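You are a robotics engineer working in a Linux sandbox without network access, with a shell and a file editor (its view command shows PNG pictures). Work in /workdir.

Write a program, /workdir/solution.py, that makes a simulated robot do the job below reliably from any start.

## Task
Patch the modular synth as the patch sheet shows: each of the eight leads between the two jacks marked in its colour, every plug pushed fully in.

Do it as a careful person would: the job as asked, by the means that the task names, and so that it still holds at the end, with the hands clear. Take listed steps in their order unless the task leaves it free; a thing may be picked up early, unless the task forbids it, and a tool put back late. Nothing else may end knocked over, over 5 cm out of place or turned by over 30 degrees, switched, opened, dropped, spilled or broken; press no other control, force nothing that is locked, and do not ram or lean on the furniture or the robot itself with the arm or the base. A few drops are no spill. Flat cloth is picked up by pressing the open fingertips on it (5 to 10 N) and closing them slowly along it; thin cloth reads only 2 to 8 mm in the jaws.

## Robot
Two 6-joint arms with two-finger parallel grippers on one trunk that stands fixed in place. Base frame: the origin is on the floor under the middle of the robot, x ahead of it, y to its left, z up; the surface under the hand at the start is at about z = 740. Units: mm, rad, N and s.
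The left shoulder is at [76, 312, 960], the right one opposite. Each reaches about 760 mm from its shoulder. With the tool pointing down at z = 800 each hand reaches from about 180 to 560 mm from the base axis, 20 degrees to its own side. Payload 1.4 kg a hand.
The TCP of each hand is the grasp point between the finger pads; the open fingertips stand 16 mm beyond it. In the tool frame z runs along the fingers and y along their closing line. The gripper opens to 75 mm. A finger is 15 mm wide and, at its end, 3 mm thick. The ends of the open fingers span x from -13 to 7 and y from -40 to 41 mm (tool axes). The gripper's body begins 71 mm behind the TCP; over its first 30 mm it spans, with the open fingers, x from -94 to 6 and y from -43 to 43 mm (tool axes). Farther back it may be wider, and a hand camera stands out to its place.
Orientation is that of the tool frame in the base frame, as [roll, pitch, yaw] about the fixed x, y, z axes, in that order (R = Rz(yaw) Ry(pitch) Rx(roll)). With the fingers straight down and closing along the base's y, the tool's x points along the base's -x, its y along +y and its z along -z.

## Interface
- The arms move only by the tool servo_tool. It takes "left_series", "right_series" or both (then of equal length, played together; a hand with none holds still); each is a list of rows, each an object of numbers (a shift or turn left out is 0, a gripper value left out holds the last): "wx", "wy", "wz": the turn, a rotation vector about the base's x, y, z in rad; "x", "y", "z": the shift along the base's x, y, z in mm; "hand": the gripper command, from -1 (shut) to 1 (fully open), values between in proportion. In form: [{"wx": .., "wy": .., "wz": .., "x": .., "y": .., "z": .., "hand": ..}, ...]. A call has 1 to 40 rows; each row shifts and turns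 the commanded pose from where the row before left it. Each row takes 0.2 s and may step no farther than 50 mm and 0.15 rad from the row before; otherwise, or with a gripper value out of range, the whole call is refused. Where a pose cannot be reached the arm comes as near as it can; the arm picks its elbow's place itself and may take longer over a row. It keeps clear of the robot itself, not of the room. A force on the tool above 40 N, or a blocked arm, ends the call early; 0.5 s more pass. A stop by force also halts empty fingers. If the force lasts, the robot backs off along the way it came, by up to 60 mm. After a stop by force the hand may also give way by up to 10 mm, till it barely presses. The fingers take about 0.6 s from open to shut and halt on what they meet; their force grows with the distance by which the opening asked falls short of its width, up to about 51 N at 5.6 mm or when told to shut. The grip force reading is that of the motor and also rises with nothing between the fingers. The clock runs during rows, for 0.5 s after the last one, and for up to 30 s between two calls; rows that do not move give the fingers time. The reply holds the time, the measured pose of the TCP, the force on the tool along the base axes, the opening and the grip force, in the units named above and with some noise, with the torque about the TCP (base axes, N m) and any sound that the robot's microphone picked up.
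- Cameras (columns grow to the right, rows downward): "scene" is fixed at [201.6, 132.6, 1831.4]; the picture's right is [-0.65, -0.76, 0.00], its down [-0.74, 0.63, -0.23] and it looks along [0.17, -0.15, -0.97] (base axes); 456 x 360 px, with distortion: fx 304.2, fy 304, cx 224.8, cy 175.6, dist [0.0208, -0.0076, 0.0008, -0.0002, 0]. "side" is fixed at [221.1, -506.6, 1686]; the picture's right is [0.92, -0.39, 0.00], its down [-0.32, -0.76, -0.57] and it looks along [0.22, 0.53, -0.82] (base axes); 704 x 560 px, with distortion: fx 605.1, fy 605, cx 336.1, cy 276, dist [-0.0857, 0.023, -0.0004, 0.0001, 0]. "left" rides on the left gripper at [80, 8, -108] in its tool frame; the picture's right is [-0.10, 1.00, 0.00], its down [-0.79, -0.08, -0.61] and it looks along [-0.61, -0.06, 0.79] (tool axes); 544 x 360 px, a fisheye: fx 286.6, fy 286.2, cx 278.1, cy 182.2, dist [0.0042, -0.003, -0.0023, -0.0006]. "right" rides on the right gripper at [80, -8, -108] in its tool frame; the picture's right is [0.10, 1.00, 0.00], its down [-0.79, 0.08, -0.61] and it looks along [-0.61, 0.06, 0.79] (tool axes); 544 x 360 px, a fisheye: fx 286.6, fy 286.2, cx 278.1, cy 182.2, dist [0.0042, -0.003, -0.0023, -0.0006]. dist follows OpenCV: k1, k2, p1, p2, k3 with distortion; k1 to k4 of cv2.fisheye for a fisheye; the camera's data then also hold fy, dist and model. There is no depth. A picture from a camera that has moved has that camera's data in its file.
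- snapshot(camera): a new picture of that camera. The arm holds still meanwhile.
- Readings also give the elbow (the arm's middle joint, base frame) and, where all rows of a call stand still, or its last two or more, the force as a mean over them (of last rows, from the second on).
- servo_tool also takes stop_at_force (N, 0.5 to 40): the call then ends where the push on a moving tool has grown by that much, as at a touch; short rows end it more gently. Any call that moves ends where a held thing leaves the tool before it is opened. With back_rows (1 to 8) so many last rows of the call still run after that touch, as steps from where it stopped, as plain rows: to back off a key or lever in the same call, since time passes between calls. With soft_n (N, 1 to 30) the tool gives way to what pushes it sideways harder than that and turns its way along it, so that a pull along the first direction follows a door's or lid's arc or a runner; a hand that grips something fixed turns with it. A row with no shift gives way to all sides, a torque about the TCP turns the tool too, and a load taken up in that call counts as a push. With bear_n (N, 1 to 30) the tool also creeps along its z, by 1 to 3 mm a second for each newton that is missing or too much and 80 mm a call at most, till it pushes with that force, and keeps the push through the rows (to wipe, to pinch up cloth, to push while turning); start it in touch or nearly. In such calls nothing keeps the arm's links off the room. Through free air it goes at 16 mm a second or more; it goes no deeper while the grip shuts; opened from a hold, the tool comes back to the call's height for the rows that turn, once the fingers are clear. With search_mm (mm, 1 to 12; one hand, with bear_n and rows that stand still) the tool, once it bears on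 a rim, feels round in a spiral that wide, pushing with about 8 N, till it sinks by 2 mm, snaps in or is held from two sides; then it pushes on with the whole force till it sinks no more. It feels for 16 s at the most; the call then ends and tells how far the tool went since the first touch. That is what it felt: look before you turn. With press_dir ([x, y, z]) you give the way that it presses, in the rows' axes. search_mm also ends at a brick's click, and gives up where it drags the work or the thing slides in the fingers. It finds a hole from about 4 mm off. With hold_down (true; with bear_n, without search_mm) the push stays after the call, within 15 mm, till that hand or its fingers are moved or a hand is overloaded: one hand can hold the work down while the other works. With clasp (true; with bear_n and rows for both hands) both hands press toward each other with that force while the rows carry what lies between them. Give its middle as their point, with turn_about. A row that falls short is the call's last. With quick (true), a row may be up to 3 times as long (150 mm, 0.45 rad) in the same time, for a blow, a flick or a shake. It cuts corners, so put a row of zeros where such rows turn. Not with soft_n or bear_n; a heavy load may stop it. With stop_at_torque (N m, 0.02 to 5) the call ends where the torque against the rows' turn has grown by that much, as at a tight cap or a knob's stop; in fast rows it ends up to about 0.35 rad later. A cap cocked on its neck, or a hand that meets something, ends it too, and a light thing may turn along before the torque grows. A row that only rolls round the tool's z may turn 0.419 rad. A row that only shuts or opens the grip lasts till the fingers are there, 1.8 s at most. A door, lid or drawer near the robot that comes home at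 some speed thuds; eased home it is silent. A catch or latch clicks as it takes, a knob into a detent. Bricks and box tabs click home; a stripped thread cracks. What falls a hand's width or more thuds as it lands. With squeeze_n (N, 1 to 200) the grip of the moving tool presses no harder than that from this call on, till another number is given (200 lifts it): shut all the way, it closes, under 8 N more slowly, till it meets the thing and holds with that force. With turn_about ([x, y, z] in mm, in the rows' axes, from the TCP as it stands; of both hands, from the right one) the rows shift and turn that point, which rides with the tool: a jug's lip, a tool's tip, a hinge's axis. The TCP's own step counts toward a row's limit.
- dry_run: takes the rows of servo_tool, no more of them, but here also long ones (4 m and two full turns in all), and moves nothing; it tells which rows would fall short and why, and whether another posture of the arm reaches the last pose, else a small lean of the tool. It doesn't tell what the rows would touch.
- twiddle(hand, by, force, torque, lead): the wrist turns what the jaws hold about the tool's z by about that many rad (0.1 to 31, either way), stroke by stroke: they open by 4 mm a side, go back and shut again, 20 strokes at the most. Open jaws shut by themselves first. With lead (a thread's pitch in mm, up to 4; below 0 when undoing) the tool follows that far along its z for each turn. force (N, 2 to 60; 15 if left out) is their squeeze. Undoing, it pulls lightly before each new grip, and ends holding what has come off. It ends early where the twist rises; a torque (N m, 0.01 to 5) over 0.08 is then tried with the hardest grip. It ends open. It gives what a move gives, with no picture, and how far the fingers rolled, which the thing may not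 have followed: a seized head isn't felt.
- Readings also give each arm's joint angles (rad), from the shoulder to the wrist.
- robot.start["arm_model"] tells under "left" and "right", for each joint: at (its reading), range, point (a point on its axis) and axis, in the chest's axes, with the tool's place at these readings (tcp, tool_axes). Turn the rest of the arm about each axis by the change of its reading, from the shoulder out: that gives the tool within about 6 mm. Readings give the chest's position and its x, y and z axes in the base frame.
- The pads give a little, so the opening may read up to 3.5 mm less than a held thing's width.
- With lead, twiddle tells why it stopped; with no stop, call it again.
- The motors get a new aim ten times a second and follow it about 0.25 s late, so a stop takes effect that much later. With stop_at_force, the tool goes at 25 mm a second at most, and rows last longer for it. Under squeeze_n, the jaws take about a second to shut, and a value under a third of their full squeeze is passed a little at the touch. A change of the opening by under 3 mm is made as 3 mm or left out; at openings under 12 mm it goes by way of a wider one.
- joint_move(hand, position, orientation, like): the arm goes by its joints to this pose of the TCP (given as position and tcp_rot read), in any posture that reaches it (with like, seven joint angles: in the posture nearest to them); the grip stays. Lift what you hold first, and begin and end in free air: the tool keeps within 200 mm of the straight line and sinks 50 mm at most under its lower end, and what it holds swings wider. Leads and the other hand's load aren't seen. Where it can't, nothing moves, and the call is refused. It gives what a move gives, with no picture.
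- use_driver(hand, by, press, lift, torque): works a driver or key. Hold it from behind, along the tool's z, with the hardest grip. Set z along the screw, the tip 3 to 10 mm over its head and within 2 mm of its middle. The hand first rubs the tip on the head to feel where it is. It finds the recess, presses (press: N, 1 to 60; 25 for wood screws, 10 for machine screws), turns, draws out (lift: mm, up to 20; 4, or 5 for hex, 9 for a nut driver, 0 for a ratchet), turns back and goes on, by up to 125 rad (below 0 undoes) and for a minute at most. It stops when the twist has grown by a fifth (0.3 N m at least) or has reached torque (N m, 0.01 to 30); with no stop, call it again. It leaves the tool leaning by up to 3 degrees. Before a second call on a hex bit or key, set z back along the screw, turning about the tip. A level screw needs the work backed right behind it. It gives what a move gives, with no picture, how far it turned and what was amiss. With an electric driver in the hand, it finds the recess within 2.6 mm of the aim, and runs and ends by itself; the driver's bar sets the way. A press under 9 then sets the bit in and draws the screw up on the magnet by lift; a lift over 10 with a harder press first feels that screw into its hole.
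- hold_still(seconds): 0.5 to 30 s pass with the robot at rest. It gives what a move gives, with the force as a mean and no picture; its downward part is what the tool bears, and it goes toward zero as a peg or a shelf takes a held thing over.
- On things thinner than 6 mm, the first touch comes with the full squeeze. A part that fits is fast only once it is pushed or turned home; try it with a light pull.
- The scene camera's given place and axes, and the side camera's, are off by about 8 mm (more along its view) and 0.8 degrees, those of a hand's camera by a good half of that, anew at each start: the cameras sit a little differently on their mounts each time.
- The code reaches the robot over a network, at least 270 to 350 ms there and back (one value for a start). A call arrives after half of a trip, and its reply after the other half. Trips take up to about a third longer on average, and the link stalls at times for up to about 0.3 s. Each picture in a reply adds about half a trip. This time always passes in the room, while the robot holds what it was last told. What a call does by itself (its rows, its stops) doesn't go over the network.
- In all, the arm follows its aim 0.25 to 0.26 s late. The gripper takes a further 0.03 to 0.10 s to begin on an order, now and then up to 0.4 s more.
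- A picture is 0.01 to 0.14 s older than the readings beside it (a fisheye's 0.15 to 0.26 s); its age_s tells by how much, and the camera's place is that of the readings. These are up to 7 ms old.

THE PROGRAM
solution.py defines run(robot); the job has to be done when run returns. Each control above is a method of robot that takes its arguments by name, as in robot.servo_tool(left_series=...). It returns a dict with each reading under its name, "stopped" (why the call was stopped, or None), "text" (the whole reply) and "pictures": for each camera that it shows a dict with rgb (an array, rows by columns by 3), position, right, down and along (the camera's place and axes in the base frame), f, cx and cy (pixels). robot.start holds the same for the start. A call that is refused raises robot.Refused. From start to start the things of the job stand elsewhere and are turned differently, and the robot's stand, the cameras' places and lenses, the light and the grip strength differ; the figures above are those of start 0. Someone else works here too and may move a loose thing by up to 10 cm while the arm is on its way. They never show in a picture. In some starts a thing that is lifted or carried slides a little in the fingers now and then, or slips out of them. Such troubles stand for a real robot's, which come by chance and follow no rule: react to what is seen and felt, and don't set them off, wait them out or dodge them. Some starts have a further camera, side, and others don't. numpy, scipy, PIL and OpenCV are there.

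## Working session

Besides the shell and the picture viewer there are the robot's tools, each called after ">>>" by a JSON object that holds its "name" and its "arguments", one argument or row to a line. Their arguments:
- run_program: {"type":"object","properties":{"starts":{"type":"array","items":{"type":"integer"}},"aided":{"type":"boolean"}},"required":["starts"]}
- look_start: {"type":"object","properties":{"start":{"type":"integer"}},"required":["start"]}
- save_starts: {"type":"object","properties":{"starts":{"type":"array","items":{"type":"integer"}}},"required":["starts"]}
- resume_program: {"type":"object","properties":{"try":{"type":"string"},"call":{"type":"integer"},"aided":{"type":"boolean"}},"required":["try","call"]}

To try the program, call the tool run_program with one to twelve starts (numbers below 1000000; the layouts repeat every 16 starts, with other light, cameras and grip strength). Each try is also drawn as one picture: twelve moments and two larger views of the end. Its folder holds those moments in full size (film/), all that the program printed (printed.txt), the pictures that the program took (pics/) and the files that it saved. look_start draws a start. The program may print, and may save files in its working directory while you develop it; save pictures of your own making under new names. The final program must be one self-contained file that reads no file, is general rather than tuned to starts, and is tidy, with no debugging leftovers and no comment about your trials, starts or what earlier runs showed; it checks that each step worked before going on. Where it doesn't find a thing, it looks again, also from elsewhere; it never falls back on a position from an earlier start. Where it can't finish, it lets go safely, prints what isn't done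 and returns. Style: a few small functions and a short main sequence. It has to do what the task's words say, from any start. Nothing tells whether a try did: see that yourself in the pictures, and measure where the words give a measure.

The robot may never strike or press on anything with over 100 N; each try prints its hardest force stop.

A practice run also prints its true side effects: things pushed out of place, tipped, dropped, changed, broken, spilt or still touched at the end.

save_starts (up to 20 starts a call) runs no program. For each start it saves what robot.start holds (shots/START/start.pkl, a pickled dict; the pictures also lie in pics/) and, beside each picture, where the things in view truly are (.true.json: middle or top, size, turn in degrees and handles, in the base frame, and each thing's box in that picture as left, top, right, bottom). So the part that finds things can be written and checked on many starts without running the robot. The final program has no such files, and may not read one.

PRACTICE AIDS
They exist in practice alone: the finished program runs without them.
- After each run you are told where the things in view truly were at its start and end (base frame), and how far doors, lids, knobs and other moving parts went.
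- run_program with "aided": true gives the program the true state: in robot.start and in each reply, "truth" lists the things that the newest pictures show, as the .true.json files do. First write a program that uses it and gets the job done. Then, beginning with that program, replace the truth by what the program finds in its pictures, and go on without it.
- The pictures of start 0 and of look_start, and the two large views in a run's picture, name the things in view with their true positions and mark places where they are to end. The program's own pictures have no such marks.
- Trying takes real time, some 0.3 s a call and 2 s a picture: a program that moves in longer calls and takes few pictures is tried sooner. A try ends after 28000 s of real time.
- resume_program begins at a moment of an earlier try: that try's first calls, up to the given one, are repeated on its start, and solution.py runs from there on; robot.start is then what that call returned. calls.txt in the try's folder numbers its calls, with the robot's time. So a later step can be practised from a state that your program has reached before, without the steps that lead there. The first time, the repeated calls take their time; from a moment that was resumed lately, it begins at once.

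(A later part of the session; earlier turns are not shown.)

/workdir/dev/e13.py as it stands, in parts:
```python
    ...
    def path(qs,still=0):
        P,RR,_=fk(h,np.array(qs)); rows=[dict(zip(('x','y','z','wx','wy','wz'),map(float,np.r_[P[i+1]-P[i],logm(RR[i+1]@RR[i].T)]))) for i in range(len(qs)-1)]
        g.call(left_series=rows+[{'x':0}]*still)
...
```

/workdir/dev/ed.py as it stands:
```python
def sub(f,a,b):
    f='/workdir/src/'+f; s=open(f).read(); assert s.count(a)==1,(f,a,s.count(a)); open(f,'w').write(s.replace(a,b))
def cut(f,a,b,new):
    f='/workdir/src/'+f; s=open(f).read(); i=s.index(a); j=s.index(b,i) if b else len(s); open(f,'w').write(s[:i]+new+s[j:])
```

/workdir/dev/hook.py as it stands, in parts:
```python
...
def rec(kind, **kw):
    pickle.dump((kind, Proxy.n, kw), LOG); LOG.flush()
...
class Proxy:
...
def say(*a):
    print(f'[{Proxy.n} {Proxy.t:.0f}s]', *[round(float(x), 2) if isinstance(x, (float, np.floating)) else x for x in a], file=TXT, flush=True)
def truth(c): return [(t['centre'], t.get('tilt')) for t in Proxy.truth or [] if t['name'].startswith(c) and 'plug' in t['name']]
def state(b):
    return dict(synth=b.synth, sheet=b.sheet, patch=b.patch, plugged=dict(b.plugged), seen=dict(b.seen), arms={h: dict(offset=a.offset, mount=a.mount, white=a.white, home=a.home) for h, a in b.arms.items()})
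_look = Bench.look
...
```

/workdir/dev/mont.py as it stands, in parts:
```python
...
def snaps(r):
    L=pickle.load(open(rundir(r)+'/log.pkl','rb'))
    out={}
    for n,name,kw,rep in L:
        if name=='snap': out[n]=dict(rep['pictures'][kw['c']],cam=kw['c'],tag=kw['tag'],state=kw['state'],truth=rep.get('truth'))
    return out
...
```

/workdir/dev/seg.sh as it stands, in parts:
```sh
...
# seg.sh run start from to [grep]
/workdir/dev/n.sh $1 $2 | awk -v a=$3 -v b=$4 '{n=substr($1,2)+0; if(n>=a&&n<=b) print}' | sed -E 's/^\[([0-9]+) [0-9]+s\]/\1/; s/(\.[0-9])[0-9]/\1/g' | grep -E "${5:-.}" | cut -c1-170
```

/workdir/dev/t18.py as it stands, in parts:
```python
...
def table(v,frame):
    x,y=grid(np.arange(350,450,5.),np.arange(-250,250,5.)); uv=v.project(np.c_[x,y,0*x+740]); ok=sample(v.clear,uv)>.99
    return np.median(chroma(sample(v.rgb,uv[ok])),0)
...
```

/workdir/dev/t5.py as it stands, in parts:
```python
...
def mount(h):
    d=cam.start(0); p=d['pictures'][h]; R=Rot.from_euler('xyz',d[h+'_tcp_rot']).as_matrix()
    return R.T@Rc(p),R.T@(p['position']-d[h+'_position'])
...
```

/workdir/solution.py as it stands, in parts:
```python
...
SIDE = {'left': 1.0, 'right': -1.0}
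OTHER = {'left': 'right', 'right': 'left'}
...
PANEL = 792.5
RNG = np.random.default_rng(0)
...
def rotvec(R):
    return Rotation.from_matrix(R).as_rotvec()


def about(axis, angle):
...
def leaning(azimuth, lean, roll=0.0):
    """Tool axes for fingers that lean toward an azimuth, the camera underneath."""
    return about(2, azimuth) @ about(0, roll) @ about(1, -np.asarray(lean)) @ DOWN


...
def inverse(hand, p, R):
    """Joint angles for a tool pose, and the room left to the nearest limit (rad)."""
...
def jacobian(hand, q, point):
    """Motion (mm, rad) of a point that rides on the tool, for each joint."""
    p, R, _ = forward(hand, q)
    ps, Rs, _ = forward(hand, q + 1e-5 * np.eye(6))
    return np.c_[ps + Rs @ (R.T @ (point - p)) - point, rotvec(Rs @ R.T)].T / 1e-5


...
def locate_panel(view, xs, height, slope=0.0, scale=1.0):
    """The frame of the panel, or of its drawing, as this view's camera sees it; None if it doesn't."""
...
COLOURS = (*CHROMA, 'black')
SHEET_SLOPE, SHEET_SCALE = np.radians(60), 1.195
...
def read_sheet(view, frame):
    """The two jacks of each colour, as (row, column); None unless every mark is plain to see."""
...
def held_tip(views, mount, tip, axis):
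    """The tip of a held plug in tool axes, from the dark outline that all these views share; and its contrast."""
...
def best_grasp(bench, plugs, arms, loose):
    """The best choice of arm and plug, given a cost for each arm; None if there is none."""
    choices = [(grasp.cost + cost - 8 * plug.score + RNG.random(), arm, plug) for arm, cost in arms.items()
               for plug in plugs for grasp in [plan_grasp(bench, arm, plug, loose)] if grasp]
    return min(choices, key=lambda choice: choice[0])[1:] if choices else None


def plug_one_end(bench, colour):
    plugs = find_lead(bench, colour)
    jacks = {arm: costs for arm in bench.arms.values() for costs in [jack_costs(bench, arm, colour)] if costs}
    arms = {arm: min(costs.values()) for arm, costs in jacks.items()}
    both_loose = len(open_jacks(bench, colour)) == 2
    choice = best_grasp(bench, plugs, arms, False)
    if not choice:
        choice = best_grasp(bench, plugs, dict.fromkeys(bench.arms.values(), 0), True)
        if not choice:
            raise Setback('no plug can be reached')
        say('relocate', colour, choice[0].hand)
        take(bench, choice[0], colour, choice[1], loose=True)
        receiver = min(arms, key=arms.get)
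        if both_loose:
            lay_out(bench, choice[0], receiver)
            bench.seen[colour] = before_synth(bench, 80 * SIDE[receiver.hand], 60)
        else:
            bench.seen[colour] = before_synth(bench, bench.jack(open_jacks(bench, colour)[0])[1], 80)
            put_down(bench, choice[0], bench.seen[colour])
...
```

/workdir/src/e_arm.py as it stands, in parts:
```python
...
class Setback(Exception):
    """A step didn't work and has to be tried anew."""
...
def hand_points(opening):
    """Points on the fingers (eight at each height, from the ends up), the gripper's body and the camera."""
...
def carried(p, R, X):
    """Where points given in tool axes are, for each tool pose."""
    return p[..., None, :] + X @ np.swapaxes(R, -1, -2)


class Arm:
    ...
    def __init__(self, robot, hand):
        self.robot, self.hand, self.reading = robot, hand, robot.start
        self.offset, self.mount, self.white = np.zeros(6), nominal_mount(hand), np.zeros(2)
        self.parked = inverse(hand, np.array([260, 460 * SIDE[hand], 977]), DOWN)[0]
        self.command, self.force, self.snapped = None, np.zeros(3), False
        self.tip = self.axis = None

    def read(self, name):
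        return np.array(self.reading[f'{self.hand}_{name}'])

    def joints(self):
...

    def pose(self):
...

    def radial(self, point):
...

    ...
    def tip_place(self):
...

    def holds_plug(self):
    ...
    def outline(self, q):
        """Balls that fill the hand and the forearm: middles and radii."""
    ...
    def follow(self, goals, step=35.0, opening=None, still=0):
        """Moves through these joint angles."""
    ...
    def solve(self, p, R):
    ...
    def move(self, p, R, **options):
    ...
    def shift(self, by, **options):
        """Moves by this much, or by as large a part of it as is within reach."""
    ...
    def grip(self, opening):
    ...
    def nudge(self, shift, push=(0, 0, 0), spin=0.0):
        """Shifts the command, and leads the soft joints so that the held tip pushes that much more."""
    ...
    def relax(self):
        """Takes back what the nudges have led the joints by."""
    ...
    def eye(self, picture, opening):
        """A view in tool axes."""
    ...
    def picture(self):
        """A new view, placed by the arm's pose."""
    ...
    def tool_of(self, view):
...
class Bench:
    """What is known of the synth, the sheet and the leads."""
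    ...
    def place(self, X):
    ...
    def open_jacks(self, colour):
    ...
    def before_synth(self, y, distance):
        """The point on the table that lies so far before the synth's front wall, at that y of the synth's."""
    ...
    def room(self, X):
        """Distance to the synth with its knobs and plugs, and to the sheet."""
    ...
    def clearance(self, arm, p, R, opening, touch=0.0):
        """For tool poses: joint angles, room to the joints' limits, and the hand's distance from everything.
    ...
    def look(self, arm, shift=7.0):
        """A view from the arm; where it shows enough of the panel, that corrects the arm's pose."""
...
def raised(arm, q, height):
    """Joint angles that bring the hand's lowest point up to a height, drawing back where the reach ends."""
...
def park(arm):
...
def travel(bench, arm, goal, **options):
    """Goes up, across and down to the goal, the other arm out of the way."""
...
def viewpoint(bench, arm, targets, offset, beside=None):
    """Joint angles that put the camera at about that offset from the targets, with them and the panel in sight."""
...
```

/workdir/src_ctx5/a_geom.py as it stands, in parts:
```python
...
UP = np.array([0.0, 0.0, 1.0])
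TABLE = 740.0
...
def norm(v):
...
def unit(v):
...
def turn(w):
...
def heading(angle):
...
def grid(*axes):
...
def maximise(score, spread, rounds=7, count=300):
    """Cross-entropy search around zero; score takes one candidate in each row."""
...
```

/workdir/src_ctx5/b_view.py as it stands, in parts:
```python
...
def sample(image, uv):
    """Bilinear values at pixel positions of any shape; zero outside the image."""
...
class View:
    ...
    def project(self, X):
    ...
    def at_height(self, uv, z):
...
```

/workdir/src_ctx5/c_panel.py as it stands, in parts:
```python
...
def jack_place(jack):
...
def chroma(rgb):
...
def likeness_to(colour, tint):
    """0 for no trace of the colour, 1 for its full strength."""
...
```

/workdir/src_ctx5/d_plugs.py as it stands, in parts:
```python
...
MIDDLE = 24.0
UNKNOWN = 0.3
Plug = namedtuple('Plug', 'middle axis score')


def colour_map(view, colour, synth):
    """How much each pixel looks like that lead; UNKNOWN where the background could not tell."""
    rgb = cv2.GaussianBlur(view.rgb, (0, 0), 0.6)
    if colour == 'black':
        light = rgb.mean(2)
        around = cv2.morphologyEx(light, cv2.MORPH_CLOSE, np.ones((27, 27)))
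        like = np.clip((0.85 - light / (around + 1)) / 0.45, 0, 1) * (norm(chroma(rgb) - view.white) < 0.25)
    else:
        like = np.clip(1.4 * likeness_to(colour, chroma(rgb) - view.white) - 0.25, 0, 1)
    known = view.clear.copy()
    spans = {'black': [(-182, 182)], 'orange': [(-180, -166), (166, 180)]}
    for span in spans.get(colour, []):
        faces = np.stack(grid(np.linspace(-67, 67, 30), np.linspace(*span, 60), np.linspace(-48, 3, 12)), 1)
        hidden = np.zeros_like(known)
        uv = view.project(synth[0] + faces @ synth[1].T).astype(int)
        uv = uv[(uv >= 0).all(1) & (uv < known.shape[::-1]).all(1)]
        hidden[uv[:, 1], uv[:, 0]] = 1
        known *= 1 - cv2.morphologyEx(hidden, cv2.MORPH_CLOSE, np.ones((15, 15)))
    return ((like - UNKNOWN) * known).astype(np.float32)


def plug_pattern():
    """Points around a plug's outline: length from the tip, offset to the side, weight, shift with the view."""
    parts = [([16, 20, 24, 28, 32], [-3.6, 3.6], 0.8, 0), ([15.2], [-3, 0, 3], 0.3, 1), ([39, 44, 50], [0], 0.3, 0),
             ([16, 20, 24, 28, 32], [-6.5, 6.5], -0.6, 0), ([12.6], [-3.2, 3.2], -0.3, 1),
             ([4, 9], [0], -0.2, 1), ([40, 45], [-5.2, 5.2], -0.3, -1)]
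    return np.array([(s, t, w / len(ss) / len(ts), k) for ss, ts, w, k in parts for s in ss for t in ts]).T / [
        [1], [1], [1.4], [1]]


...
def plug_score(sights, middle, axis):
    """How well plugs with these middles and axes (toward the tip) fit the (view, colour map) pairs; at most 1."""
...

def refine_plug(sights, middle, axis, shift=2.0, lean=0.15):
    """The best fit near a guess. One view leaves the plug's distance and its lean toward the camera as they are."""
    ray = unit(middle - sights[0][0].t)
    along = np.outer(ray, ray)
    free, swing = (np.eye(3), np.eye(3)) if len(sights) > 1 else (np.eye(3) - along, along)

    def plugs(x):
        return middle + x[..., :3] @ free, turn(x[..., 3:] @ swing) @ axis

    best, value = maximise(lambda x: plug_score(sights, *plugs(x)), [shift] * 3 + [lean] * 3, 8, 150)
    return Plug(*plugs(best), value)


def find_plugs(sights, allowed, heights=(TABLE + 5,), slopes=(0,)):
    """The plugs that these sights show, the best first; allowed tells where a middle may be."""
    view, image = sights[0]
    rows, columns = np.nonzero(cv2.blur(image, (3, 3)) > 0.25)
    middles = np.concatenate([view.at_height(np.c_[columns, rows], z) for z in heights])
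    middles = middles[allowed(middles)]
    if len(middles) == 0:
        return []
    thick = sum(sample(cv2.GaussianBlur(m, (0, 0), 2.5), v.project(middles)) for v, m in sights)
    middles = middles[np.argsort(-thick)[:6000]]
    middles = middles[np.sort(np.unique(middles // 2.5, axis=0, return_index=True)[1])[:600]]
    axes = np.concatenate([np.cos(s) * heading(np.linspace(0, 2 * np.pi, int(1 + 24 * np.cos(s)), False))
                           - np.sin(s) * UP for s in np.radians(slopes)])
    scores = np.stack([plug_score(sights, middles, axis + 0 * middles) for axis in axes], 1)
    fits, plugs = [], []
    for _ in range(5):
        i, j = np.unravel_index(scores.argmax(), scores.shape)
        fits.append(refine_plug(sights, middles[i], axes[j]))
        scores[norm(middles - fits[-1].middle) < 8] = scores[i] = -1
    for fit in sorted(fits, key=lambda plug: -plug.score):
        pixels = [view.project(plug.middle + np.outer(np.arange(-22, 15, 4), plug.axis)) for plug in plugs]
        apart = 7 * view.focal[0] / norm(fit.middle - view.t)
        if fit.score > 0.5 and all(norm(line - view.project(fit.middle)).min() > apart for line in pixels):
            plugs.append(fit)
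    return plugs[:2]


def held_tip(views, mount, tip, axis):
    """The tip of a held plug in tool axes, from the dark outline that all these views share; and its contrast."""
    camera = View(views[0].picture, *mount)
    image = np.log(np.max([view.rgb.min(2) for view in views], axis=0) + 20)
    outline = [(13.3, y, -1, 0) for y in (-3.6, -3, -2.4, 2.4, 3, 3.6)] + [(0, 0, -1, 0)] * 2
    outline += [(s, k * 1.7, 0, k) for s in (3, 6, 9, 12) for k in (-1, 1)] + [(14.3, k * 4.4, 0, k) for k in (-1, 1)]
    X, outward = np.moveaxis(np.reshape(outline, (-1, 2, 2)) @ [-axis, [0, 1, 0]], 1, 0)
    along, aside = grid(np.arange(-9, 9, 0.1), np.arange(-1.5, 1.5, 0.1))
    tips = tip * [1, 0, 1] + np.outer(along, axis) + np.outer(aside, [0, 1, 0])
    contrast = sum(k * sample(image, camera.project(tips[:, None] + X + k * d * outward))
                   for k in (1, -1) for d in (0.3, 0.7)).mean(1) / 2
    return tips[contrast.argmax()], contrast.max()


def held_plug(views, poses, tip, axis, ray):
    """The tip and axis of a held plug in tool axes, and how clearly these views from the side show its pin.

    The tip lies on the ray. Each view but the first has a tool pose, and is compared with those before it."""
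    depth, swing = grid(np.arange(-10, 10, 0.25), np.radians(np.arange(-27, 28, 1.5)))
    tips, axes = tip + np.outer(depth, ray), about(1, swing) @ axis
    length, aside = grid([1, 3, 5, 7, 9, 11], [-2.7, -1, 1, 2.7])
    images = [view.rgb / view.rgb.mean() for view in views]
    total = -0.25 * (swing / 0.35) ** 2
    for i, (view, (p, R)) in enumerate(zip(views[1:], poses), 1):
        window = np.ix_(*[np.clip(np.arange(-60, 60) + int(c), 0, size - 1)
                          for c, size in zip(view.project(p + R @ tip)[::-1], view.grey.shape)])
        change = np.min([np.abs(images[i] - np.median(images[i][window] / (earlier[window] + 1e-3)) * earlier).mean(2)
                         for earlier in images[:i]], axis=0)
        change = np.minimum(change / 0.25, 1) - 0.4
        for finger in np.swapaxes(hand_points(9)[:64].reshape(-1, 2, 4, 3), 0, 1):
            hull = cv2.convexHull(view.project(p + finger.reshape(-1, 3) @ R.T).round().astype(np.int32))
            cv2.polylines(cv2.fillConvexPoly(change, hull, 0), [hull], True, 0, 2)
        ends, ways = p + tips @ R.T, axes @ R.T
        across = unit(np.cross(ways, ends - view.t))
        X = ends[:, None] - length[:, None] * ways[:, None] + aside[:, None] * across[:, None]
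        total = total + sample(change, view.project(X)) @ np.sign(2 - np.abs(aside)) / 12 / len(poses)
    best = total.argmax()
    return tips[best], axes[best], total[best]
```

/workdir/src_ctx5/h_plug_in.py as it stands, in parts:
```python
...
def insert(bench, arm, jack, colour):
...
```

```bash
cd /workdir; python - <<'E'
import sys; sys.path.insert(0,'/workdir/dev')
from ed import *
cut('d_plugs.py','def colour_map','def plug_pattern','''def covered(view, X):
    """Marks the pixels of a solid that these points fill."""
    mask = np.zeros_like(view.clear)
    uv = view.project(X).astype(int)
    uv = uv[(uv >= 0).all(1) & (uv < mask.shape[::-1]).all(1)]
    mask[uv[:, 1], uv[:, 0]] = 1
    return cv2.morphologyEx(mask, cv2.MORPH_CLOSE, np.ones((13, 13)))


def colour_map(bench, view, colour):
    """How much each pixel looks like a loose part of that lead; zero where the background could not tell."""
    rgb = cv2.GaussianBlur(view.rgb, (0, 0), 0.6)
    if colour == 'black':
        light = rgb.mean(2)
        around = cv2.morphologyEx(light, cv2.MORPH_CLOSE, np.ones((27, 27)))
        like = np.clip((0.85 - light / (around + 1)) / 0.45, 0, 1) * (norm(chroma(rgb) - view.white) < 0.25)
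    else:
        like = np.clip(1.4 * likeness_to(colour, chroma(rgb) - view.white) - 0.25, 0, 1)
    broad = cv2.dilate(cv2.erode(np.float32(like > 0.3), np.ones((27, 27))), np.ones((61, 61)))
    known = view.clear * (1 - broad)
    alike = [((-67, a, -51), (67, b, 3)) for a, b in SYNTH_SHARES.get(colour, [])]
    alike += [(jack_place(j) - [6, 6, 0], jack_place(j) + [6, 6, 30]) for j in bench.patch[colour] if j in bench.plugged]
    for low, high in alike:
        known *= 1 - covered(view, bench.place(np.stack(grid(*np.linspace(low, high, 60).T), 1)))
    return ((like - UNKNOWN) * known).astype(np.float32)


''')
sub('d_plugs.py',"UNKNOWN = 0.3\n","UNKNOWN = 0.3\nSYNTH_SHARES = {'black': [(-182, 182)], 'orange': [(-180, -166), (166, 180)]}\n")
cut('d_plugs.py','def refine_plug','def held_tip','''def refine_plug(sights, middle, axis, shift=2.0, lean=0.15):
    """The best fit near a guess. One view leaves the plug's distance and its lean toward the camera as they are."""
    ray = unit(middle - sights[0][0].t)
    along = np.outer(ray, ray)
    free, swing = (np.eye(3), np.eye(3)) if len(sights) > 1 else (np.eye(3) - along, along)

    def plugs(x):
        return middle + x[..., :3] @ free, turn(x[..., 3:] @ swing) @ axis

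    def score(x):
        middles, axes = plugs(x)
        sunk = TABLE + 1 - middles[:, 2] - np.minimum(MIDDLE * axes[:, 2], -10 * axes[:, 2] - 3)
        return plug_score(sights, middles, axes) - 0.02 * np.maximum(sunk, 0) * (len(sights) > 1)

    best, value = maximise(score, [shift] * 3 + [lean] * 3, 8, 150)
    return Plug(*plugs(best), value)


def laid_flat(plug, view):
    """The plug that lies flat on the table and looks the same in this view."""
    ends = view.at_height(view.project(plug.middle + np.outer([0, 10], plug.axis)), TABLE + 4.5)
    return Plug(ends[0], unit(ends[1] - ends[0]), plug.score)


def find_plugs(sights, allowed):
    """The plugs that these sights show, the best first. With one sight they are taken to lie on the table."""
    view, image = sights[0]
    heights, slopes = ([4.5], [0]) if len(sights) == 1 else (np.arange(3, 78, 4), [0, 22, 45, 68, 88])
    rows, columns = np.nonzero(cv2.blur(image, (3, 3)) > 0.2)
    middles = np.concatenate([view.at_height(np.c_[columns, rows], TABLE + z) for z in heights])
    middles = middles[allowed(middles)]
    if len(middles) == 0:
        return []
    thick = sum(sample(cv2.GaussianBlur(m, (0, 0), 2.5) - cv2.GaussianBlur(m, (0, 0), 9), v.project(middles))
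                for v, m in sights)
    middles = middles[np.argsort(-thick)[:8000]]
    middles = middles[np.sort(np.unique(middles // 2.5, axis=0, return_index=True)[1])[:800]]
    axes = np.concatenate([np.cos(s) * heading(np.linspace(0, 2 * np.pi, int(1 + 24 * np.cos(s)), False))
                           - np.sin(s) * UP for s in np.radians(slopes)])
    scores = np.stack([plug_score(sights, middles, axis + 0 * middles) for axis in axes], 1)
    fits, plugs = [], []
    for _ in range(6):
        i, j = np.unravel_index(scores.argmax(), scores.shape)
        fits.append(refine_plug(sights, middles[i], axes[j]))
        scores[norm(middles - fits[-1].middle) < 8] = scores[i] = -1
    for fit in sorted(fits, key=lambda plug: -plug.score):
        pixels = [view.project(plug.middle + np.outer(np.arange(-22, 15, 4), plug.axis)) for plug in plugs]
        apart = 7 * view.focal[0] / norm(fit.middle - view.t)
        if fit.score > 0.5 and all(norm(line - view.project(fit.middle)).min() > apart for line in pixels):
            flat = len(sights) == 1 or (fit.middle[2] < TABLE + 8 and abs(fit.axis[2]) < 0.17)
            plugs.append(laid_flat(fit, view) if flat else fit)
    return plugs[:2]


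''')
sub('d_plugs.py',"def held_plug(views, poses, tip, axis, ray):","def held_plug(views, poses, tip, axis, ray, doubt):")
sub('d_plugs.py',"The tip lies on the ray. Each view but the first has a tool pose, and is compared with those before it.","The tip lies on the ray, and the axis is off by about doubt. Each view but the first has a tool pose, and is\n    compared with those before it.")
sub('d_plugs.py',"    total = -0.25 * (swing / 0.35) ** 2\n","    total = -0.01 * (swing / doubt) ** 2\n")
sub('d_plugs.py',"view.project(p + finger.reshape(-1, 3) @ R.T)","view.project(carried(p, R, finger.reshape(-1, 3)))")
E
grep -n "viewpoint\|travel\|find_synth_again" src/f_survey.py
```

```text
8:        travel(bench, arm, arm.solve(np.array([380, SIDE[arm.hand] * y, 930]), leaning(0, 0.14)), opening=75)
20:        travel(bench, arm, arm.solve(np.array([x, s * y, 930]), leaning(-0.35 * s, lean)), opening=0)
56:def find_synth_again(bench, arm):
68:            goal = viewpoint(bench, arm, middle + [0, aside, 0], -0.6 * arm.radial(middle), distance, (50, 55, 60))
69:            travel(bench, arm, goal, opening=0)
```

```bash
cd /workdir; python - <<'E'
import sys; sys.path.insert(0,'/workdir/dev')
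from ed import *
cut('f_survey.py','def find_synth_again',None,'''def check_synth(bench):
    """Notices if the synth has been moved."""
    arm = bench.arms['left' if bench.synth[0][1] > 0 else 'right']
    travel(bench, arm, viewpoint(bench, arm, around(bench.synth[0], 60, 160), np.array([-170, 0, 200])), opening=0)
    view = arm.picture()
    frame = locate_panel(view, np.arange(410, 700, 7.0), PANEL)
    say('check synth', view.met, frame and frame[0] - bench.synth[0])
    if frame and (norm(frame[0] - bench.synth[0]) > 15 or norm(rotvec(frame[1] @ bench.synth[1].T)) > 0.07):
        bench.synth = np.r_[frame[0][:2], PANEL], about(2, rotvec(frame[1])[2])


def read_patch(bench):
    """Reads the sheet from one place after another until two readings agree."""
    readings = []
    for aside, distance in ((60, 300), (0, 270), (120, 330), (-40, 300), (60, 380), (150, 270)) * 2:
        for arm in list(bench.arms.values())[::-1 if bench.synth[0][1] < 0 else 1]:
            middle = bench.sheet[0] if bench.sheet else bench.synth[0] + [250, 0, 115]
            offset = np.array([-distance, aside * SIDE[arm.hand], 85])
            travel(bench, arm, viewpoint(bench, arm, around(middle - 15 * UP, 0, 190, 45), offset), opening=0)
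            view = arm.picture()
            frame = locate_panel(view, np.arange(660, 960, 10.0), 907, SHEET_SLOPE, SHEET_SCALE)
            patch = frame and read_sheet(view, frame)
            say('sheet', view.met, bool(patch))
            if patch:
                bench.sheet = frame
                if patch in readings:
                    bench.patch = patch
                    return
                readings.append(patch)
                break
    raise Setback('the patch sheet could not be read')


# ---------------------------------------------------------------- finding a lead

def free_space(bench):
    return lambda X: (X[:, 0] > 290) & (X[:, 0] < 800) & (np.abs(X[:, 1]) < 650) & (bench.room(X) > 0)


def look_at(bench, point, span, offset):
    arm = bench.arms['left' if point[1] + offset[1] > 0 else 'right']
    travel(bench, arm, viewpoint(bench, arm, around(point, span, span), offset), opening=0, still=1)
    return bench.look(arm)


def survey_leads(bench):
    """Notes roughly where each loose lead lies, and the part of the table that they show to be there."""
    best = {}
    for s in (1, -1):
        for x, y in ((400, 110), (400, 300), (540, 290), (660, 290)):
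            view = look_at(bench, np.array([x, bench.synth[0][1] + s * y, TABLE]), 100, np.array([-130, 0, 290]))
            for colour in [colour for colour in COLOURS if len(bench.open_jacks(colour)) == 2]:
                plugs = find_plugs([(view, colour_map(bench, view, colour))], free_space(bench))
                if sum(plug.score - 0.45 for plug in plugs) > best.get(colour, 0):
                    best[colour] = sum(plug.score - 0.45 for plug in plugs)
                    bench.seen[colour] = np.mean([plug.middle for plug in plugs], axis=0)
    if bench.table is None:
        known = np.array([*bench.seen.values(), bench.before_synth(-150, 90), bench.before_synth(150, 90)])
        bench.table = known.min(0), known.max(0)
    say('survey', {c: (bench.seen[c][:2].round().tolist(), round(float(v), 2)) for c, v in best.items()})


def lying_plugs(bench, colour, place):
    view = look_at(bench, place, 70, np.array([-90, 0, 245]))
    return find_plugs([(view, colour_map(bench, view, colour))], free_space(bench))


def measured_plugs(bench, colour, place):
    """The plugs near a place, however they are tilted, from the best pair of views that both show the panel."""
    sights, found = [], []
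    for offset in ((-120, 110, 190), (-120, -110, 190), (-10, 140, 200), (-10, -140, 200)):
        view = look_at(bench, place + 15 * UP, 60, np.array(offset) + RNG.normal(0, 12, 3))
        if view.met:
            sight = view, colour_map(bench, view, colour)
            found += [find_plugs([sight, other], free_space(bench)) for other in sights if norm(other[0].t - view.t) > 90]
            sights.append(sight)
        found = sorted(filter(None, found), key=lambda plugs: -plugs[0].score)
        say('met', view.met, [round(float(plugs[0].score), 2) for plugs in found])
        if found and found[0][0].score > 0.68:
            break
    return found[0] if found else []


def searches(bench, colour, flat):
    """The ways and places in which to look for a lead's loose plugs, one after the other."""
    fixed = [jack for jack in bench.patch[colour] if jack in bench.plugged]
    if fixed:
        yield measured_plugs, bench.seen[colour]
        for aside, distance in ((110, 40), (-110, 40), (0, -65)):
            yield measured_plugs, bench.before_synth(jack_place(fixed[0])[1] + aside, distance)
        return
    if colour in bench.seen:
        for method in (lying_plugs, measured_plugs)[::1 if flat else -1]:
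            yield method, bench.seen.get(colour)
    survey_leads(bench)
    if colour in bench.seen:
        yield lying_plugs, bench.seen[colour]


def find_lead(bench, colour, flat):
    for method, place in searches(bench, colour, flat):
        plugs = method(bench, colour, place)[:len(bench.open_jacks(colour))]
        say('found', colour, [(q.middle.round(), round(np.degrees(np.arctan2(q.axis[1], q.axis[0]))), round(np.degrees(np.arcsin(-q.axis[2]))), round(q.score, 2).item()) for q in plugs], truth(colour))
        if plugs:
            return [plug for plug in plugs if plug.score > plugs[0].score - 0.2]
    raise Setback('the lead was not found')
''')
E
cat > src/g_take.py <<'E'


# ---------------------------------------------------------------- taking a plug

GRIP_POINT = np.array([-2, 0, 11.7])
TIP_REACH = 26.5
NARROW, WIDE = 16.0, 44.0
Grasp = namedtuple('Grasp', 'cost p R way opening')


def is_lying(plug):
    return plug.axis[2] > -0.25


def best_hold(bench, arm, plug, holds):
    """The best pose for the fingers around a plug, or None.

    Each hold has its own cost, the slant of the fingers to the plug, their twist, distance from the tip and opening."""
    index, roll = grid(np.arange(len(holds)), np.radians(np.arange(-180, 180, 5)))
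    cost, slant, twist, reach, opening = np.array(holds, float)[index].T
    slant, axis = np.radians(slant)[:, None], about(2, np.radians(twist)) @ plug.axis
    level = unit(np.cross(axis, UP) + [1e-6, 0, 0])
    way = np.cos(roll)[:, None] * np.cross(axis, level) + np.sin(roll)[:, None] * level
    x, z = np.sin(slant) * axis - np.cos(slant) * way, np.cos(slant) * axis + np.sin(slant) * way
    R, way = np.stack([x, np.cross(z, x), z], -1), np.sign(slant) * way
    sunk = max(0, TABLE + 4.5 - plug.middle[2])
    p = plug.middle + sunk * UP + (MIDDLE - reach)[:, None] * axis - R @ GRIP_POINT
    before = p - 40 * way + 10 * UP
    margin = np.minimum(inverse(arm.hand, p, R)[1], inverse(arm.hand, before, R)[1])
    gap, dig = np.full(len(p), -np.inf), np.zeros(len(p))
    for width in np.unique(opening):
        i = np.flatnonzero((opening == width) & (margin > 0.05) & (way[:, 2] < 0.2))
        dig[i] = TABLE - carried(p[i], R[i], hand_points(width)[:8])[..., 2].min(1)
        i = i[dig[i] < 3]
        gap[i] = np.minimum(bench.clearance(arm, p[i], R[i], width, 5)[2], bench.clearance(arm, before[i], R[i], WIDE)[2])
    cost += np.maximum(dig, 0) + np.maximum(14 - gap, 0) / 4 + 4 * np.maximum(0.25 - margin, 0) + 0.7 * (1 + way[:, 2])
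    i = np.argmin(cost + 1e3 * (gap < 4))
    return Grasp(cost[i], p[i] - sunk * UP, R[i], way[i], opening[i]) if gap[i] >= 4 else None


def plan_grasp(bench, arm, plug, loose=False):
    """The best way to take a plug, or None. A loose grasp serves for moving the lead, not for plugging."""
    if loose:
        holds = [(abs(abs(slant) - 80) / 30 + abs(twist) / 8 + (MIDDLE - reach) / 3, slant, twist, reach, 22 + abs(twist) / 3)
                 for slant in (55, 72, 90, 110, 130, -55, -72, -90, -110, -130) for twist in (0, -22, 22, -40, 40)
                 for reach in (MIDDLE, 20)]
    elif is_lying(plug):
        holds = [(slant / 12 - 4, slant, 0, TIP_REACH, NARROW) for slant in (48, 51, 54, 57, 60)]
    else:
        holds = [(abs(slant - 45) / 9 + (TIP_REACH - reach) / 3 + (opening == NARROW), slant, 0, reach, opening)
                 for slant in (41, 45, 49, 53, 57) for reach in (TIP_REACH, 23.5) for opening in (NARROW, 28)]
    return best_hold(bench, arm, plug, holds)


def look_closer(bench, arm, colour, plug, shift):
    view = bench.look(arm, 0)
    found = refine_plug([(view, colour_map(bench, view, colour))], plug.middle, plug.axis, shift, 0.03 * shift)
    say('closer', found.middle - plug.middle, np.degrees(np.arccos(min(1, found.axis @ plug.axis))), found.score)
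    if found.score < 0.45:
        raise Setback('the plug is no longer there')
    return laid_flat(found, view)._replace(middle=found.middle) if plug.axis[2] == 0 else found


def descend(arm, goal, R, way, beyond):
    """Goes along the way in short steps, to so far beyond the goal or until the hand touches something."""
    start = arm.read('force') @ way
    for _ in range(9):
        left = (goal - arm.pose()[0]) @ way
        arm.move(goal + (3.5 - left) * way, R)
        now = (goal - arm.pose()[0]) @ way
        say('down', now, (arm.pose()[0] - goal) @ R[:, 1], arm.read('force'))
        if now < 1.5 - beyond or left - now < 1.5 or start - arm.read('force') @ way > 12:
            return


def approach(bench, arm, colour, plug, loose):
    """Brings the open fingers close to a plug; gives the plug as last seen and the grasp for it."""
    grasp = plan_grasp(bench, arm, plug, loose)
    travel(bench, arm, arm.solve(grasp.p - 55 * grasp.way + 10 * UP, grasp.R), opening=0, still=1)
    say('met', bench.look(arm).met)
    arm.move(grasp.p - 38 * grasp.way + 5 * UP, grasp.R, opening=WIDE, step=10, still=2)
    near = look_closer(bench, arm, colour, plug, 5.0)
    again = plan_grasp(bench, arm, near, loose)
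    if again and norm(rotvec(again.R @ grasp.R.T)) < 0.5:
        plug, grasp = near, again
    elif near.axis @ plug.axis < 0.98:
        raise Setback('the plug lies otherwise than it seemed')
    arm.move(grasp.p + near.middle - plug.middle - 18 * grasp.way, grasp.R, step=10, opening=32, still=1)
    near = look_closer(bench, arm, colour, near, 1.5)
    return near, grasp._replace(p=grasp.p + near.middle - plug.middle)


def take(bench, arm, colour, plug, loose=False):
    """Grips a plug and notes how it sits in the fingers."""
    plug, grasp = approach(bench, arm, colour, plug, loose)
    lying = plug.middle[2] < TABLE + 10
    arm.move(grasp.p - (9 if lying else 6) * grasp.way, grasp.R, opening=grasp.opening, step=5, still=1)
    descend(arm, grasp.p, grasp.R, grasp.way, 12 if lying else 3.5)
    bench.look(arm, 0)
    p, R = arm.pose()
    short = (grasp.p - p) @ grasp.way
    arm.axis = about(1, 0 if lying else 0.07) @ unit((plug.axis @ R) * [1, 0, 1])
    arm.tip = ((plug.middle - lying * (short - 2) * grasp.way - p) @ R) * [1, 0, 1] + MIDDLE * arm.axis
    arm.doubt = 0.07 if lying else 0.11
    arm.grip(0)
    say('opening', arm.read('opening'), 'tip', arm.tip, 'slant', np.degrees(arm.slant()), 'cost', grasp.cost, 'way', grasp.way, 'short', short, grasp.opening)
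    if not arm.holds_plug():
        raise Setback('the plug was missed')
    arm.shift(25 * UP - 15 * grasp.way, step=12)
    if short > 3.5 and not lying and not loose:
        raise Setback('the grip is too shallow')


def let_go(arm):
    arm.grip(30)
    arm.shift(-30 * arm.pose()[1][:, 2], step=12)
    arm.follow([raised(arm, arm.joints(), 860)], step=20)


# ---------------------------------------------------------------- carrying a lead

HANGING = 1130.0


def carry(arm, goals, step=25.0):
    arm.follow(goals, step=step)
    if not arm.holds_plug():
        raise Setback('the plug did not stay in the fingers')


def hanging_over(arm, point, height):
    """Joint angles from which the loose end of a held lead hangs above a point, or as near as can be."""
    lean, back = grid(np.radians([45, 35, 25, 55, 15]), np.arange(0, 200, 10))
    azimuth = arm.radial(point)
    p = np.r_[point[:2], height] - np.outer(np.sign(arm.axis[0]) * 50 + back, heading(azimuth))
    q, margin = inverse(arm.hand, p, leaning(azimuth, lean))
    return q[np.argmin(back + 30 * np.abs(lean - lean[0]) + 1e4 * (margin < 0.05))]


def swing_over(bench, arm, colour, landing):
    """Lifts a whole lead clear of the others, and lowers its free end onto a point."""
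    park(bench.arms[OTHER[arm.hand]])
    carry(arm, [raised(arm, arm.joints(), 900), hanging_over(arm, arm.tip_place(), HANGING)])
    bench.seen[colour] = landing
    carry(arm, [hanging_over(arm, landing, HANGING), hanging_over(arm, landing, 900)])


def tilted(azimuth, slope):
    return np.cos(slope) * heading(azimuth) - np.sin(slope) * UP


def resting(point, azimuth, slope):
    """A plug over a point of the table, its tip touching the table."""
    return Plug(point + (4.5 + 19 * np.sin(slope)) * UP, tilted(azimuth, slope), 1)


def handy_places(bench, colour):
    """Ways for a loose lead's plug to lie so that an arm can take it and plug it in, each with its cost."""
    others = [place for other, place in bench.seen.items() if other != colour and len(bench.open_jacks(other)) == 2]
    low, high = bench.table
    for taker, costs in reachable_jacks(bench, colour).items():
        for x, y, side in zip(*grid(low[0] + np.array([10, 40]), np.arange(low[1], high[1], 45), [1, -1])):
            point = np.array([x, y, TABLE])
            azimuth = taker.radial(point) + 1.55 * side
            grasps = [plan_grasp(bench, taker, resting(point, azimuth + error, 0)) for error in (0, -0.3, 0.3)]
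            if grasps[0]:
                cost = sum(grasp.cost if grasp else 8 for grasp in grasps) / 2 + min(costs.values())
                cost += 2 * np.cos(azimuth) + sum(3 for place in others if norm(place - point) < 70)
                yield from ((cost + 4 * slope, resting(point, azimuth, slope)) for slope in (0, 0.4, 0.8))


def tethered_places(bench, jack):
    """Ways for a plug to stand before the synth while the lead's other end is in that jack, each with its cost."""
    for aside, slope in zip(*grid([0, -35, 35, -70, 70], [0.75, 0.45, 1.05])):
        point = bench.before_synth(jack_place(jack)[1] + aside, 55)
        azimuth = np.arctan2(*(point - bench.jack(jack))[1::-1])
        yield abs(aside) / 50 + 5 * abs(slope - 0.75), resting(point, azimuth, slope)


def lay_down(bench, arm, colour):
    """Sets the held plug on the table where it is easy to take."""
    fixed = [jack for jack in bench.patch[colour] if jack in bench.plugged]
    hold = [(0, np.degrees(arm.slant()), 0, (arm.tip - GRIP_POINT) @ arm.axis, 30)]
    choices = [(cost + 0.4 * grasp.cost + RNG.random(), plug, grasp)
               for cost, plug in (tethered_places(bench, fixed[0]) if fixed else handy_places(bench, colour))
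               for grasp in [best_hold(bench, arm, plug, hold)] if grasp]
    if not choices:
        raise Setback('there is no place to lay the plug')
    _, plug, grasp = min(choices, key=lambda choice: choice[0])
    say('lay', plug.middle, np.degrees(np.arctan2(plug.axis[1], plug.axis[0])), np.degrees(np.arcsin(-plug.axis[2])), _)
    if not fixed:
        y = np.clip(plug.middle[1] - 210 * np.sign(plug.axis[1]), bench.table[0][1], bench.table[1][1])
        swing_over(bench, arm, colour, np.array([bench.table[0][0] + 40, y, TABLE]))
    bench.seen[colour] = plug.middle
    above = arm.solve(grasp.p - 40 * grasp.way + 10 * UP, grasp.R)
    carry(arm, [raised(arm, arm.joints(), 840), raised(arm, above, 820), above], 20)
    arm.move(grasp.p + 14 * UP, grasp.R, step=8, still=1)
    descend(arm, grasp.p, grasp.R, -UP, 10 if is_lying(plug) else 2)
    let_go(arm)
E
cat > src/h_plug_in.py <<'E'


# ---------------------------------------------------------------- plugging in

LEAN = np.radians(54)
PECKS = (((0.5, 0), (2, 0), (-1, 0)), ((0.5, 0), (0.5, 1.2), (0.5, -1.2), (2.2, 0), (-1.2, 0)))


def plan_insertion(bench, arm, jack, tip, slant):
    """The cost and the tool axes of the best way to hold a plug over a jack, or None."""
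    hole = bench.jack(jack)
    square = np.arctan2(bench.synth[1][1, 0], bench.synth[1][0, 0])
    azimuth, tilt = grid(square + np.radians(np.arange(-65, 66, 5)), np.radians([6, 4, 2, 0, -2, -4]))
    R = leaning(azimuth, slant - tilt)
    _, margin, gap = bench.clearance(arm, hole - 11 * UP - R @ tip, R, 9)
    margin = np.minimum(margin, inverse(arm.hand, hole + 30 * UP - R @ tip, R)[1])
    cost = (np.abs(azimuth - square) + 1.5 * np.abs(azimuth - arm.radial(hole)) + 200 * tilt ** 2
            + 12 * np.maximum(slant - tilt - LEAN, 0) + np.maximum(2.5 - gap, 0) / 2 + 6 * np.maximum(0.25 - margin, 0))
    cost[(margin < 0.04) | (gap < -4)] = np.inf
    return (cost.min(), R[cost.argmin()]) if np.isfinite(cost.min()) else None


def tip_at(slant, reach):
    return GRIP_POINT + reach * np.array([np.sin(slant), 0, np.cos(slant)])


def reachable_jacks(bench, colour):
    """For each arm that reaches an open jack of a lead, the cost of each such jack; the back row comes first."""
    reachable = {}
    for arm in bench.arms.values():
        for jack in bench.open_jacks(colour):
            plan = plan_insertion(bench, arm, jack, tip_at(0.92, TIP_REACH), 0.92)
            if plan:
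                reachable.setdefault(arm, {})[jack] = plan[0] - 2 * jack[0]
    return reachable


def holding_axes(bench, arm, jack):
    plan = plan_insertion(bench, arm, jack, arm.tip, arm.slant())
    if not plan or plan[1][2, 2] > -0.48:
        raise Setback('the plug cannot be brought to the jack as it is held')
    R = plan[1]
    say('plan', jack, arm.hand, 'az', np.degrees(np.arctan2(R[1, 2], R[0, 2])), 'lean', np.degrees(np.arccos(-R[2, 2])), 'cost', plan[0])
    return R


def watch_lowering(bench, arm, hole, R, swing, rise):
    """Lowers the held plug toward a jack; gives the views of its own camera and those from the side."""
    other = bench.arms[OTHER[arm.hand]]
    way = [arm.solve(hole + height * UP + aside * R[:, 1] - R @ arm.tip, R) for height, aside in ((48, 6), (32, -6), (16, 0))]
    balls, radii = arm.outline(np.array([arm.joints(), way[0], way[-1]]))
    offset = -220 * tilted(np.arctan2(R[1, 2], R[0, 2]) + swing * SIDE[arm.hand], rise)
    goal = viewpoint(bench, other, around(hole + 28 * UP, 12, 12, 22), offset, (balls.reshape(-1, 3), np.tile(radii, 3)))
    other.follow([raised(other, other.joints(), 900), raised(other, goal, 900), goal], opening=0, still=2)
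    own, side = [], [bench.look(other)]
    for goal in way:
        carry(arm, [goal] * 2, 15)
        own.append(bench.look(arm))
        side.append(bench.look(other, 2 if side[-1].met else 7))
    park(other)
    return own, side


def measure_grip(bench, arm, jack, R, round_):
    """Finds with both cameras how the plug sits in the fingers; tells whether they showed it clearly."""
    hole = bench.jack(jack)
    carry(arm, [arm.solve(hole + 70 * UP - 40 * unit(R[:, 2] * [1, 1, 0]) - R @ arm.tip, R)], 20)
    own, side = watch_lowering(bench, arm, hole, R, *((1.3, 0.42), (1.05, 0.6), (1.5, 0.65))[round_])
    tip, contrast = held_tip(own, arm.mount, arm.tip, arm.axis)
    say('held', (tip - arm.tip) @ arm.axis, tip[1], contrast, [v.met for v in own], [v.met for v in side], norm(side[-1].t - hole))
    if contrast < 0.12 or not own[-1].met or not side[-1].met:
        return False
    rec('grip', tip0=arm.tip, axis0=arm.axis, tip=tip, hole=hole, colour=arm.colour, hand=arm.hand)
    tip1 = tip
    tip, axis, clarity = held_plug(side, [arm.tool_of(view) for view in own], tip, arm.axis, unit(tip - arm.mount[0]), arm.doubt)
    say('side', (tip - tip1) @ unit(tip - arm.mount[0]), np.degrees(np.arctan2(axis[0], axis[2]) - arm.slant()), clarity, 'tilt', np.degrees(np.arccos(-(R @ axis)[2])), truth(arm.colour))
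    if clarity > 0.18:
        arm.tip, arm.axis = tip, axis
    return clarity > 0.18


def hover(bench, arm, aim, R):
    """Brings the held tip to just above a point."""
    for height in (5, 2.5, 2, 2):
        arm.move(aim + height * UP - R @ arm.tip, R, step=6, still=1)
        if not bench.look(arm, 2).met and not bench.look(arm).met:
            raise Setback('the panel is not to be seen')
        miss = arm.tip_place() - aim
        say('hover', miss)
        if height < 5 and norm(miss[:2]) < 0.9 and 0.5 < miss[2] < 3.5:
            return


def press(bench, arm, hole, most, deepest=np.inf):
    """Pushes the held plug down, harder each time, till it snaps in or that force or depth is reached."""
    most = min(most, 4300 / abs(jacobian(arm.hand, arm.joints(), hole)[2, 3]))
    depths, felt = [hole[2] - arm.tip_place()[2]] * 2, np.zeros(3)
    while not arm.snapped and depths[-1] < deepest and max(felt[2], -0.65 * arm.force[2]) < (most if depths[-1] > 2.6 else 9):
        spin = 0.08 * (-1) ** len(depths) * (depths[-1] > 2.6) * SPIN
        arm.nudge(-max(depths[-1] - depths[-2], 0) * UP, 0.3 * felt * [1, 1, 0] - 4.5 * UP, spin)
        seen = not arm.snapped and bench.look(arm, 2).met
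        depths.append(hole[2] - arm.tip_place()[2] if seen else depths[-1])
        felt = arm.read('force') * (1 if depths[-1] > 2.6 else UP)
        say('push', seen, arm.tip_place() - hole, 'cmd', arm.force, 'felt', arm.read('force'), [t for t in truth(arm.colour) if norm(t[0] - hole) < 30])
    arm.relax()
    return depths[-1]


def find_hole(bench, arm, hole, R, pecks):
    """Sets the tip on the jack and pushes; where it doesn't sink in, tries a little to one side. Gives the depth."""
    for ahead, aside in pecks:
        aim = hole + ahead * unit(R[:, 2] * [1, 1, 0]) + aside * R[:, 1]
        hover(bench, arm, aim, R)
        arm.nudge((aim - arm.tip_place()) * [0.7, 0.7, 1])
        depth = press(bench, arm, hole, 14, 6.5)
        if depth > 5.2 or arm.snapped:
            return depth
        arm.shift((depth + 5) * UP, step=4)
        if depth > 3:
            break
    return 0


def set_in_jack(bench, arm, jack):
    """Puts the pin of the held plug so far into a jack that the plug stands there by itself; gives the depth."""
    arm.snapped, pecks = False, list(PECKS)
    carry(arm, [raised(arm, arm.joints(), 850)], 20)
    for round_ in range(3):
        if pecks and measure_grip(bench, arm, jack, holding_axes(bench, arm, jack), round_):
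            depth = find_hole(bench, arm, bench.jack(jack), holding_axes(bench, arm, jack), pecks.pop(0))
            if depth or arm.snapped:
                return depth
        arm.shift(25 * UP, step=10)
    raise Setback('the hole was not found')


def upright_hold(bench, arm, jack):
    """The most upright hold on a plug in a jack, where the wrist is strongest: cost, tool axes and slant."""
    for slant in np.radians([20, 26, 32, 38, 44, 50]):
        plan = plan_insertion(bench, arm, jack, tip_at(slant, TIP_REACH + 1.5) + [3, 0, -2], slant)
        if plan:
            return plan[0] + 10 * slant, plan[1], slant
    return np.inf, None, None


def regrip(bench, arm, goal, R):
    p, now = arm.pose()
    way = turn(np.outer([0.25, 0.5, 0.75, 1], rotvec(R @ now.T))) @ now
    arm.follow([arm.solve(*pose) for pose in zip(np.linspace(p, goal + 3 * UP, 5)[1:], way)], step=8, still=1)
    for _ in range(4):
        bench.look(arm)
        say('regrip', arm.pose()[0] - goal)
        if norm(arm.pose()[0] - goal) < 2:
            break
        arm.move(goal, R, step=4, still=1)
    arm.grip(0)


def press_home(bench, arm, jack, depth):
    """With the open fingers beside a plug that is partly in: takes it anew and presses till it snaps."""
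    hole = bench.jack(jack)
    _, R, slant = upright_hold(bench, arm, jack)
    if R is None:
        raise Setback('the plug cannot be pressed from here')
    say('upright', np.degrees(slant))
    arm.axis, arm.tip = about(1, slant) @ UP, tip_at(slant, TIP_REACH + 1.5) + [3, 0, -2]
    for most in (26, 30, 32):
        arm.grip(20)
        regrip(bench, arm, hole - min(depth, 9) * UP - R @ arm.tip, R)
        if not arm.holds_plug():
            break
        depth = press(bench, arm, hole, most)
        if arm.snapped:
            return
    bench.plugged.discard(jack)
    raise Setback('the plug did not snap in')


def seat(bench, arm, jack, depth):
    """Presses a plug home that stands in its jack, and draws the hand back."""
    if not arm.snapped:
        arm.grip(20)
        press_home(bench, arm, jack, depth)
    bench.seated.add(jack)
    arm.grip(NARROW)
    arm.shift(-45 * arm.pose()[1][:, 2], step=12)


def return_to(bench, jack):
    """Brings open fingers back to a plug that stands in its jack; gives the arm."""
    arm = min(bench.arms.values(), key=lambda arm: upright_hold(bench, arm, jack)[0])
    _, R, slant = upright_hold(bench, arm, jack)
    if R is None:
        raise Setback('the jack is out of reach')
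    arm.snapped, goal = False, bench.jack(jack) - R @ tip_at(slant, TIP_REACH)
    for back in (60, 25):
        travel(bench, arm, arm.solve(goal - back * R[:, 2], R), opening=20, still=1) if back == 60 else arm.move(goal - back * R[:, 2], R, step=8)
        bench.look(arm)
    return arm
E
cat > src/y_main.py <<'E'


# ---------------------------------------------------------------- the job

def best_grasp(bench, plugs, arms, loose):
    """The best choice of arm and plug, given a cost for each arm; None if there is none."""
    choices = [(grasp.cost + cost - 8 * plug.score + RNG.random(), arm, plug) for arm, cost in arms.items()
               for plug in plugs for grasp in [plan_grasp(bench, arm, plug, loose)] if grasp]
    return min(choices, key=lambda choice: choice[0])[1:] if choices else None


def move_lead(bench, colour, plugs):
    """Lays a plug that no arm can take for plugging where one can."""
    choice = best_grasp(bench, plugs, dict.fromkeys(bench.arms.values(), 0), True)
    if not choice:
        raise Setback('no plug can be reached')
    say('relocate', colour, choice[0].hand)
    take(bench, choice[0], colour, choice[1], loose=True)
    lay_down(bench, choice[0], colour)


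def plug_one_end(bench, colour, flat):
    plugs = find_lead(bench, colour, flat)
    jacks = reachable_jacks(bench, colour)
    choice = best_grasp(bench, plugs, {arm: min(costs.values()) for arm, costs in jacks.items()}, False)
    if not choice:
        return move_lead(bench, colour, plugs)
    arm, plug = choice
    arm.colour = colour
    jack = min(jacks[arm], key=jacks[arm].get)
    say('take', colour, arm.hand, jack)
    take(bench, arm, colour, plug)
    if len(bench.open_jacks(colour)) == 2:
        swing_over(bench, arm, colour, bench.before_synth(jack_place(jack)[1], 75))
    depth = set_in_jack(bench, arm, jack)
    bench.plugged.add(jack)
    seat(bench, arm, jack, depth)
    say('DONE', colour, jack, arm.snapped)


def tried(step, *args):
    """Runs a step and tells whether it went through."""
    try:
        step(*args)
    except Setback as setback:
        say('SETBACK', step.__name__, [a for a in args if isinstance(a, str)], setback)
        return False
    return True


def free_hand(bench, arm, colour):
    """Lays down what a hand still holds, and draws it back."""
    if arm.holds_plug() and not any(norm(arm.tip_place() - bench.jack(jack)) < 20 for jack in bench.plugged):
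        tried(lambda: arm.shift(30 * UP, step=6))
        if arm.holds_plug() and tried(lay_down, bench, arm, colour):
            return
    if arm.holds_plug() or arm.pose()[0][2] < 850:
        tried(let_go, arm)


def next_step(bench, colour, flat):
    for jack in bench.patch[colour]:
        if jack in bench.plugged - bench.seated:
            return seat(bench, return_to(bench, jack), jack, 7)
    plug_one_end(bench, colour, flat)


def patch_lead(bench, colour):
    setbacks = 0
    for _ in range(STEPS):
        if bench.seated.issuperset(bench.patch[colour]) or Proxy.n > CALLS:
            return
        if not tried(next_step, bench, colour, setbacks % 2 == 0):
            setbacks += 1
            for arm in bench.arms.values():
                free_hand(bench, arm, colour)
            if setbacks % 2 == 0:
                tried(check_synth, bench)


def run(robot):
    bench = Bench(robot)
    if all(any(tried(step, bench) for _ in range(2)) for step in (find_synth, read_patch, survey_leads)):
        for colour in ROUNDS * [c for c in sorted(COLOURS, key=lambda colour: bench.patch[colour][1][1]) if c in ONLY]:
            patch_lead(bench, colour)
    for arm in bench.arms.values():
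        tried(park, arm)
    missing = [colour for colour in COLOURS if not bench.seated.issuperset(bench.patch.get(colour, [None]))]
    print('Not patched: ' + ', '.join(missing) if missing else 'All leads are patched.')
E
cat > dev/x0.py <<'E'
ONLY = COLOURS; STEPS = 8; ROUNDS = 2; CALLS = 1900; SPIN = 1
E
sed -i 's/self.tip = self.axis = None/self.tip = self.axis = self.doubt = None/' src/e_arm.py
sed -i 's/plugged=dict(b.plugged)/plugged=set(b.plugged), table=b.table/; s/, home=a.home//' dev/hook.py
dev/mk.sh dev/x0.py; wc -l solution.py
```

```text
1504 solution.py
```

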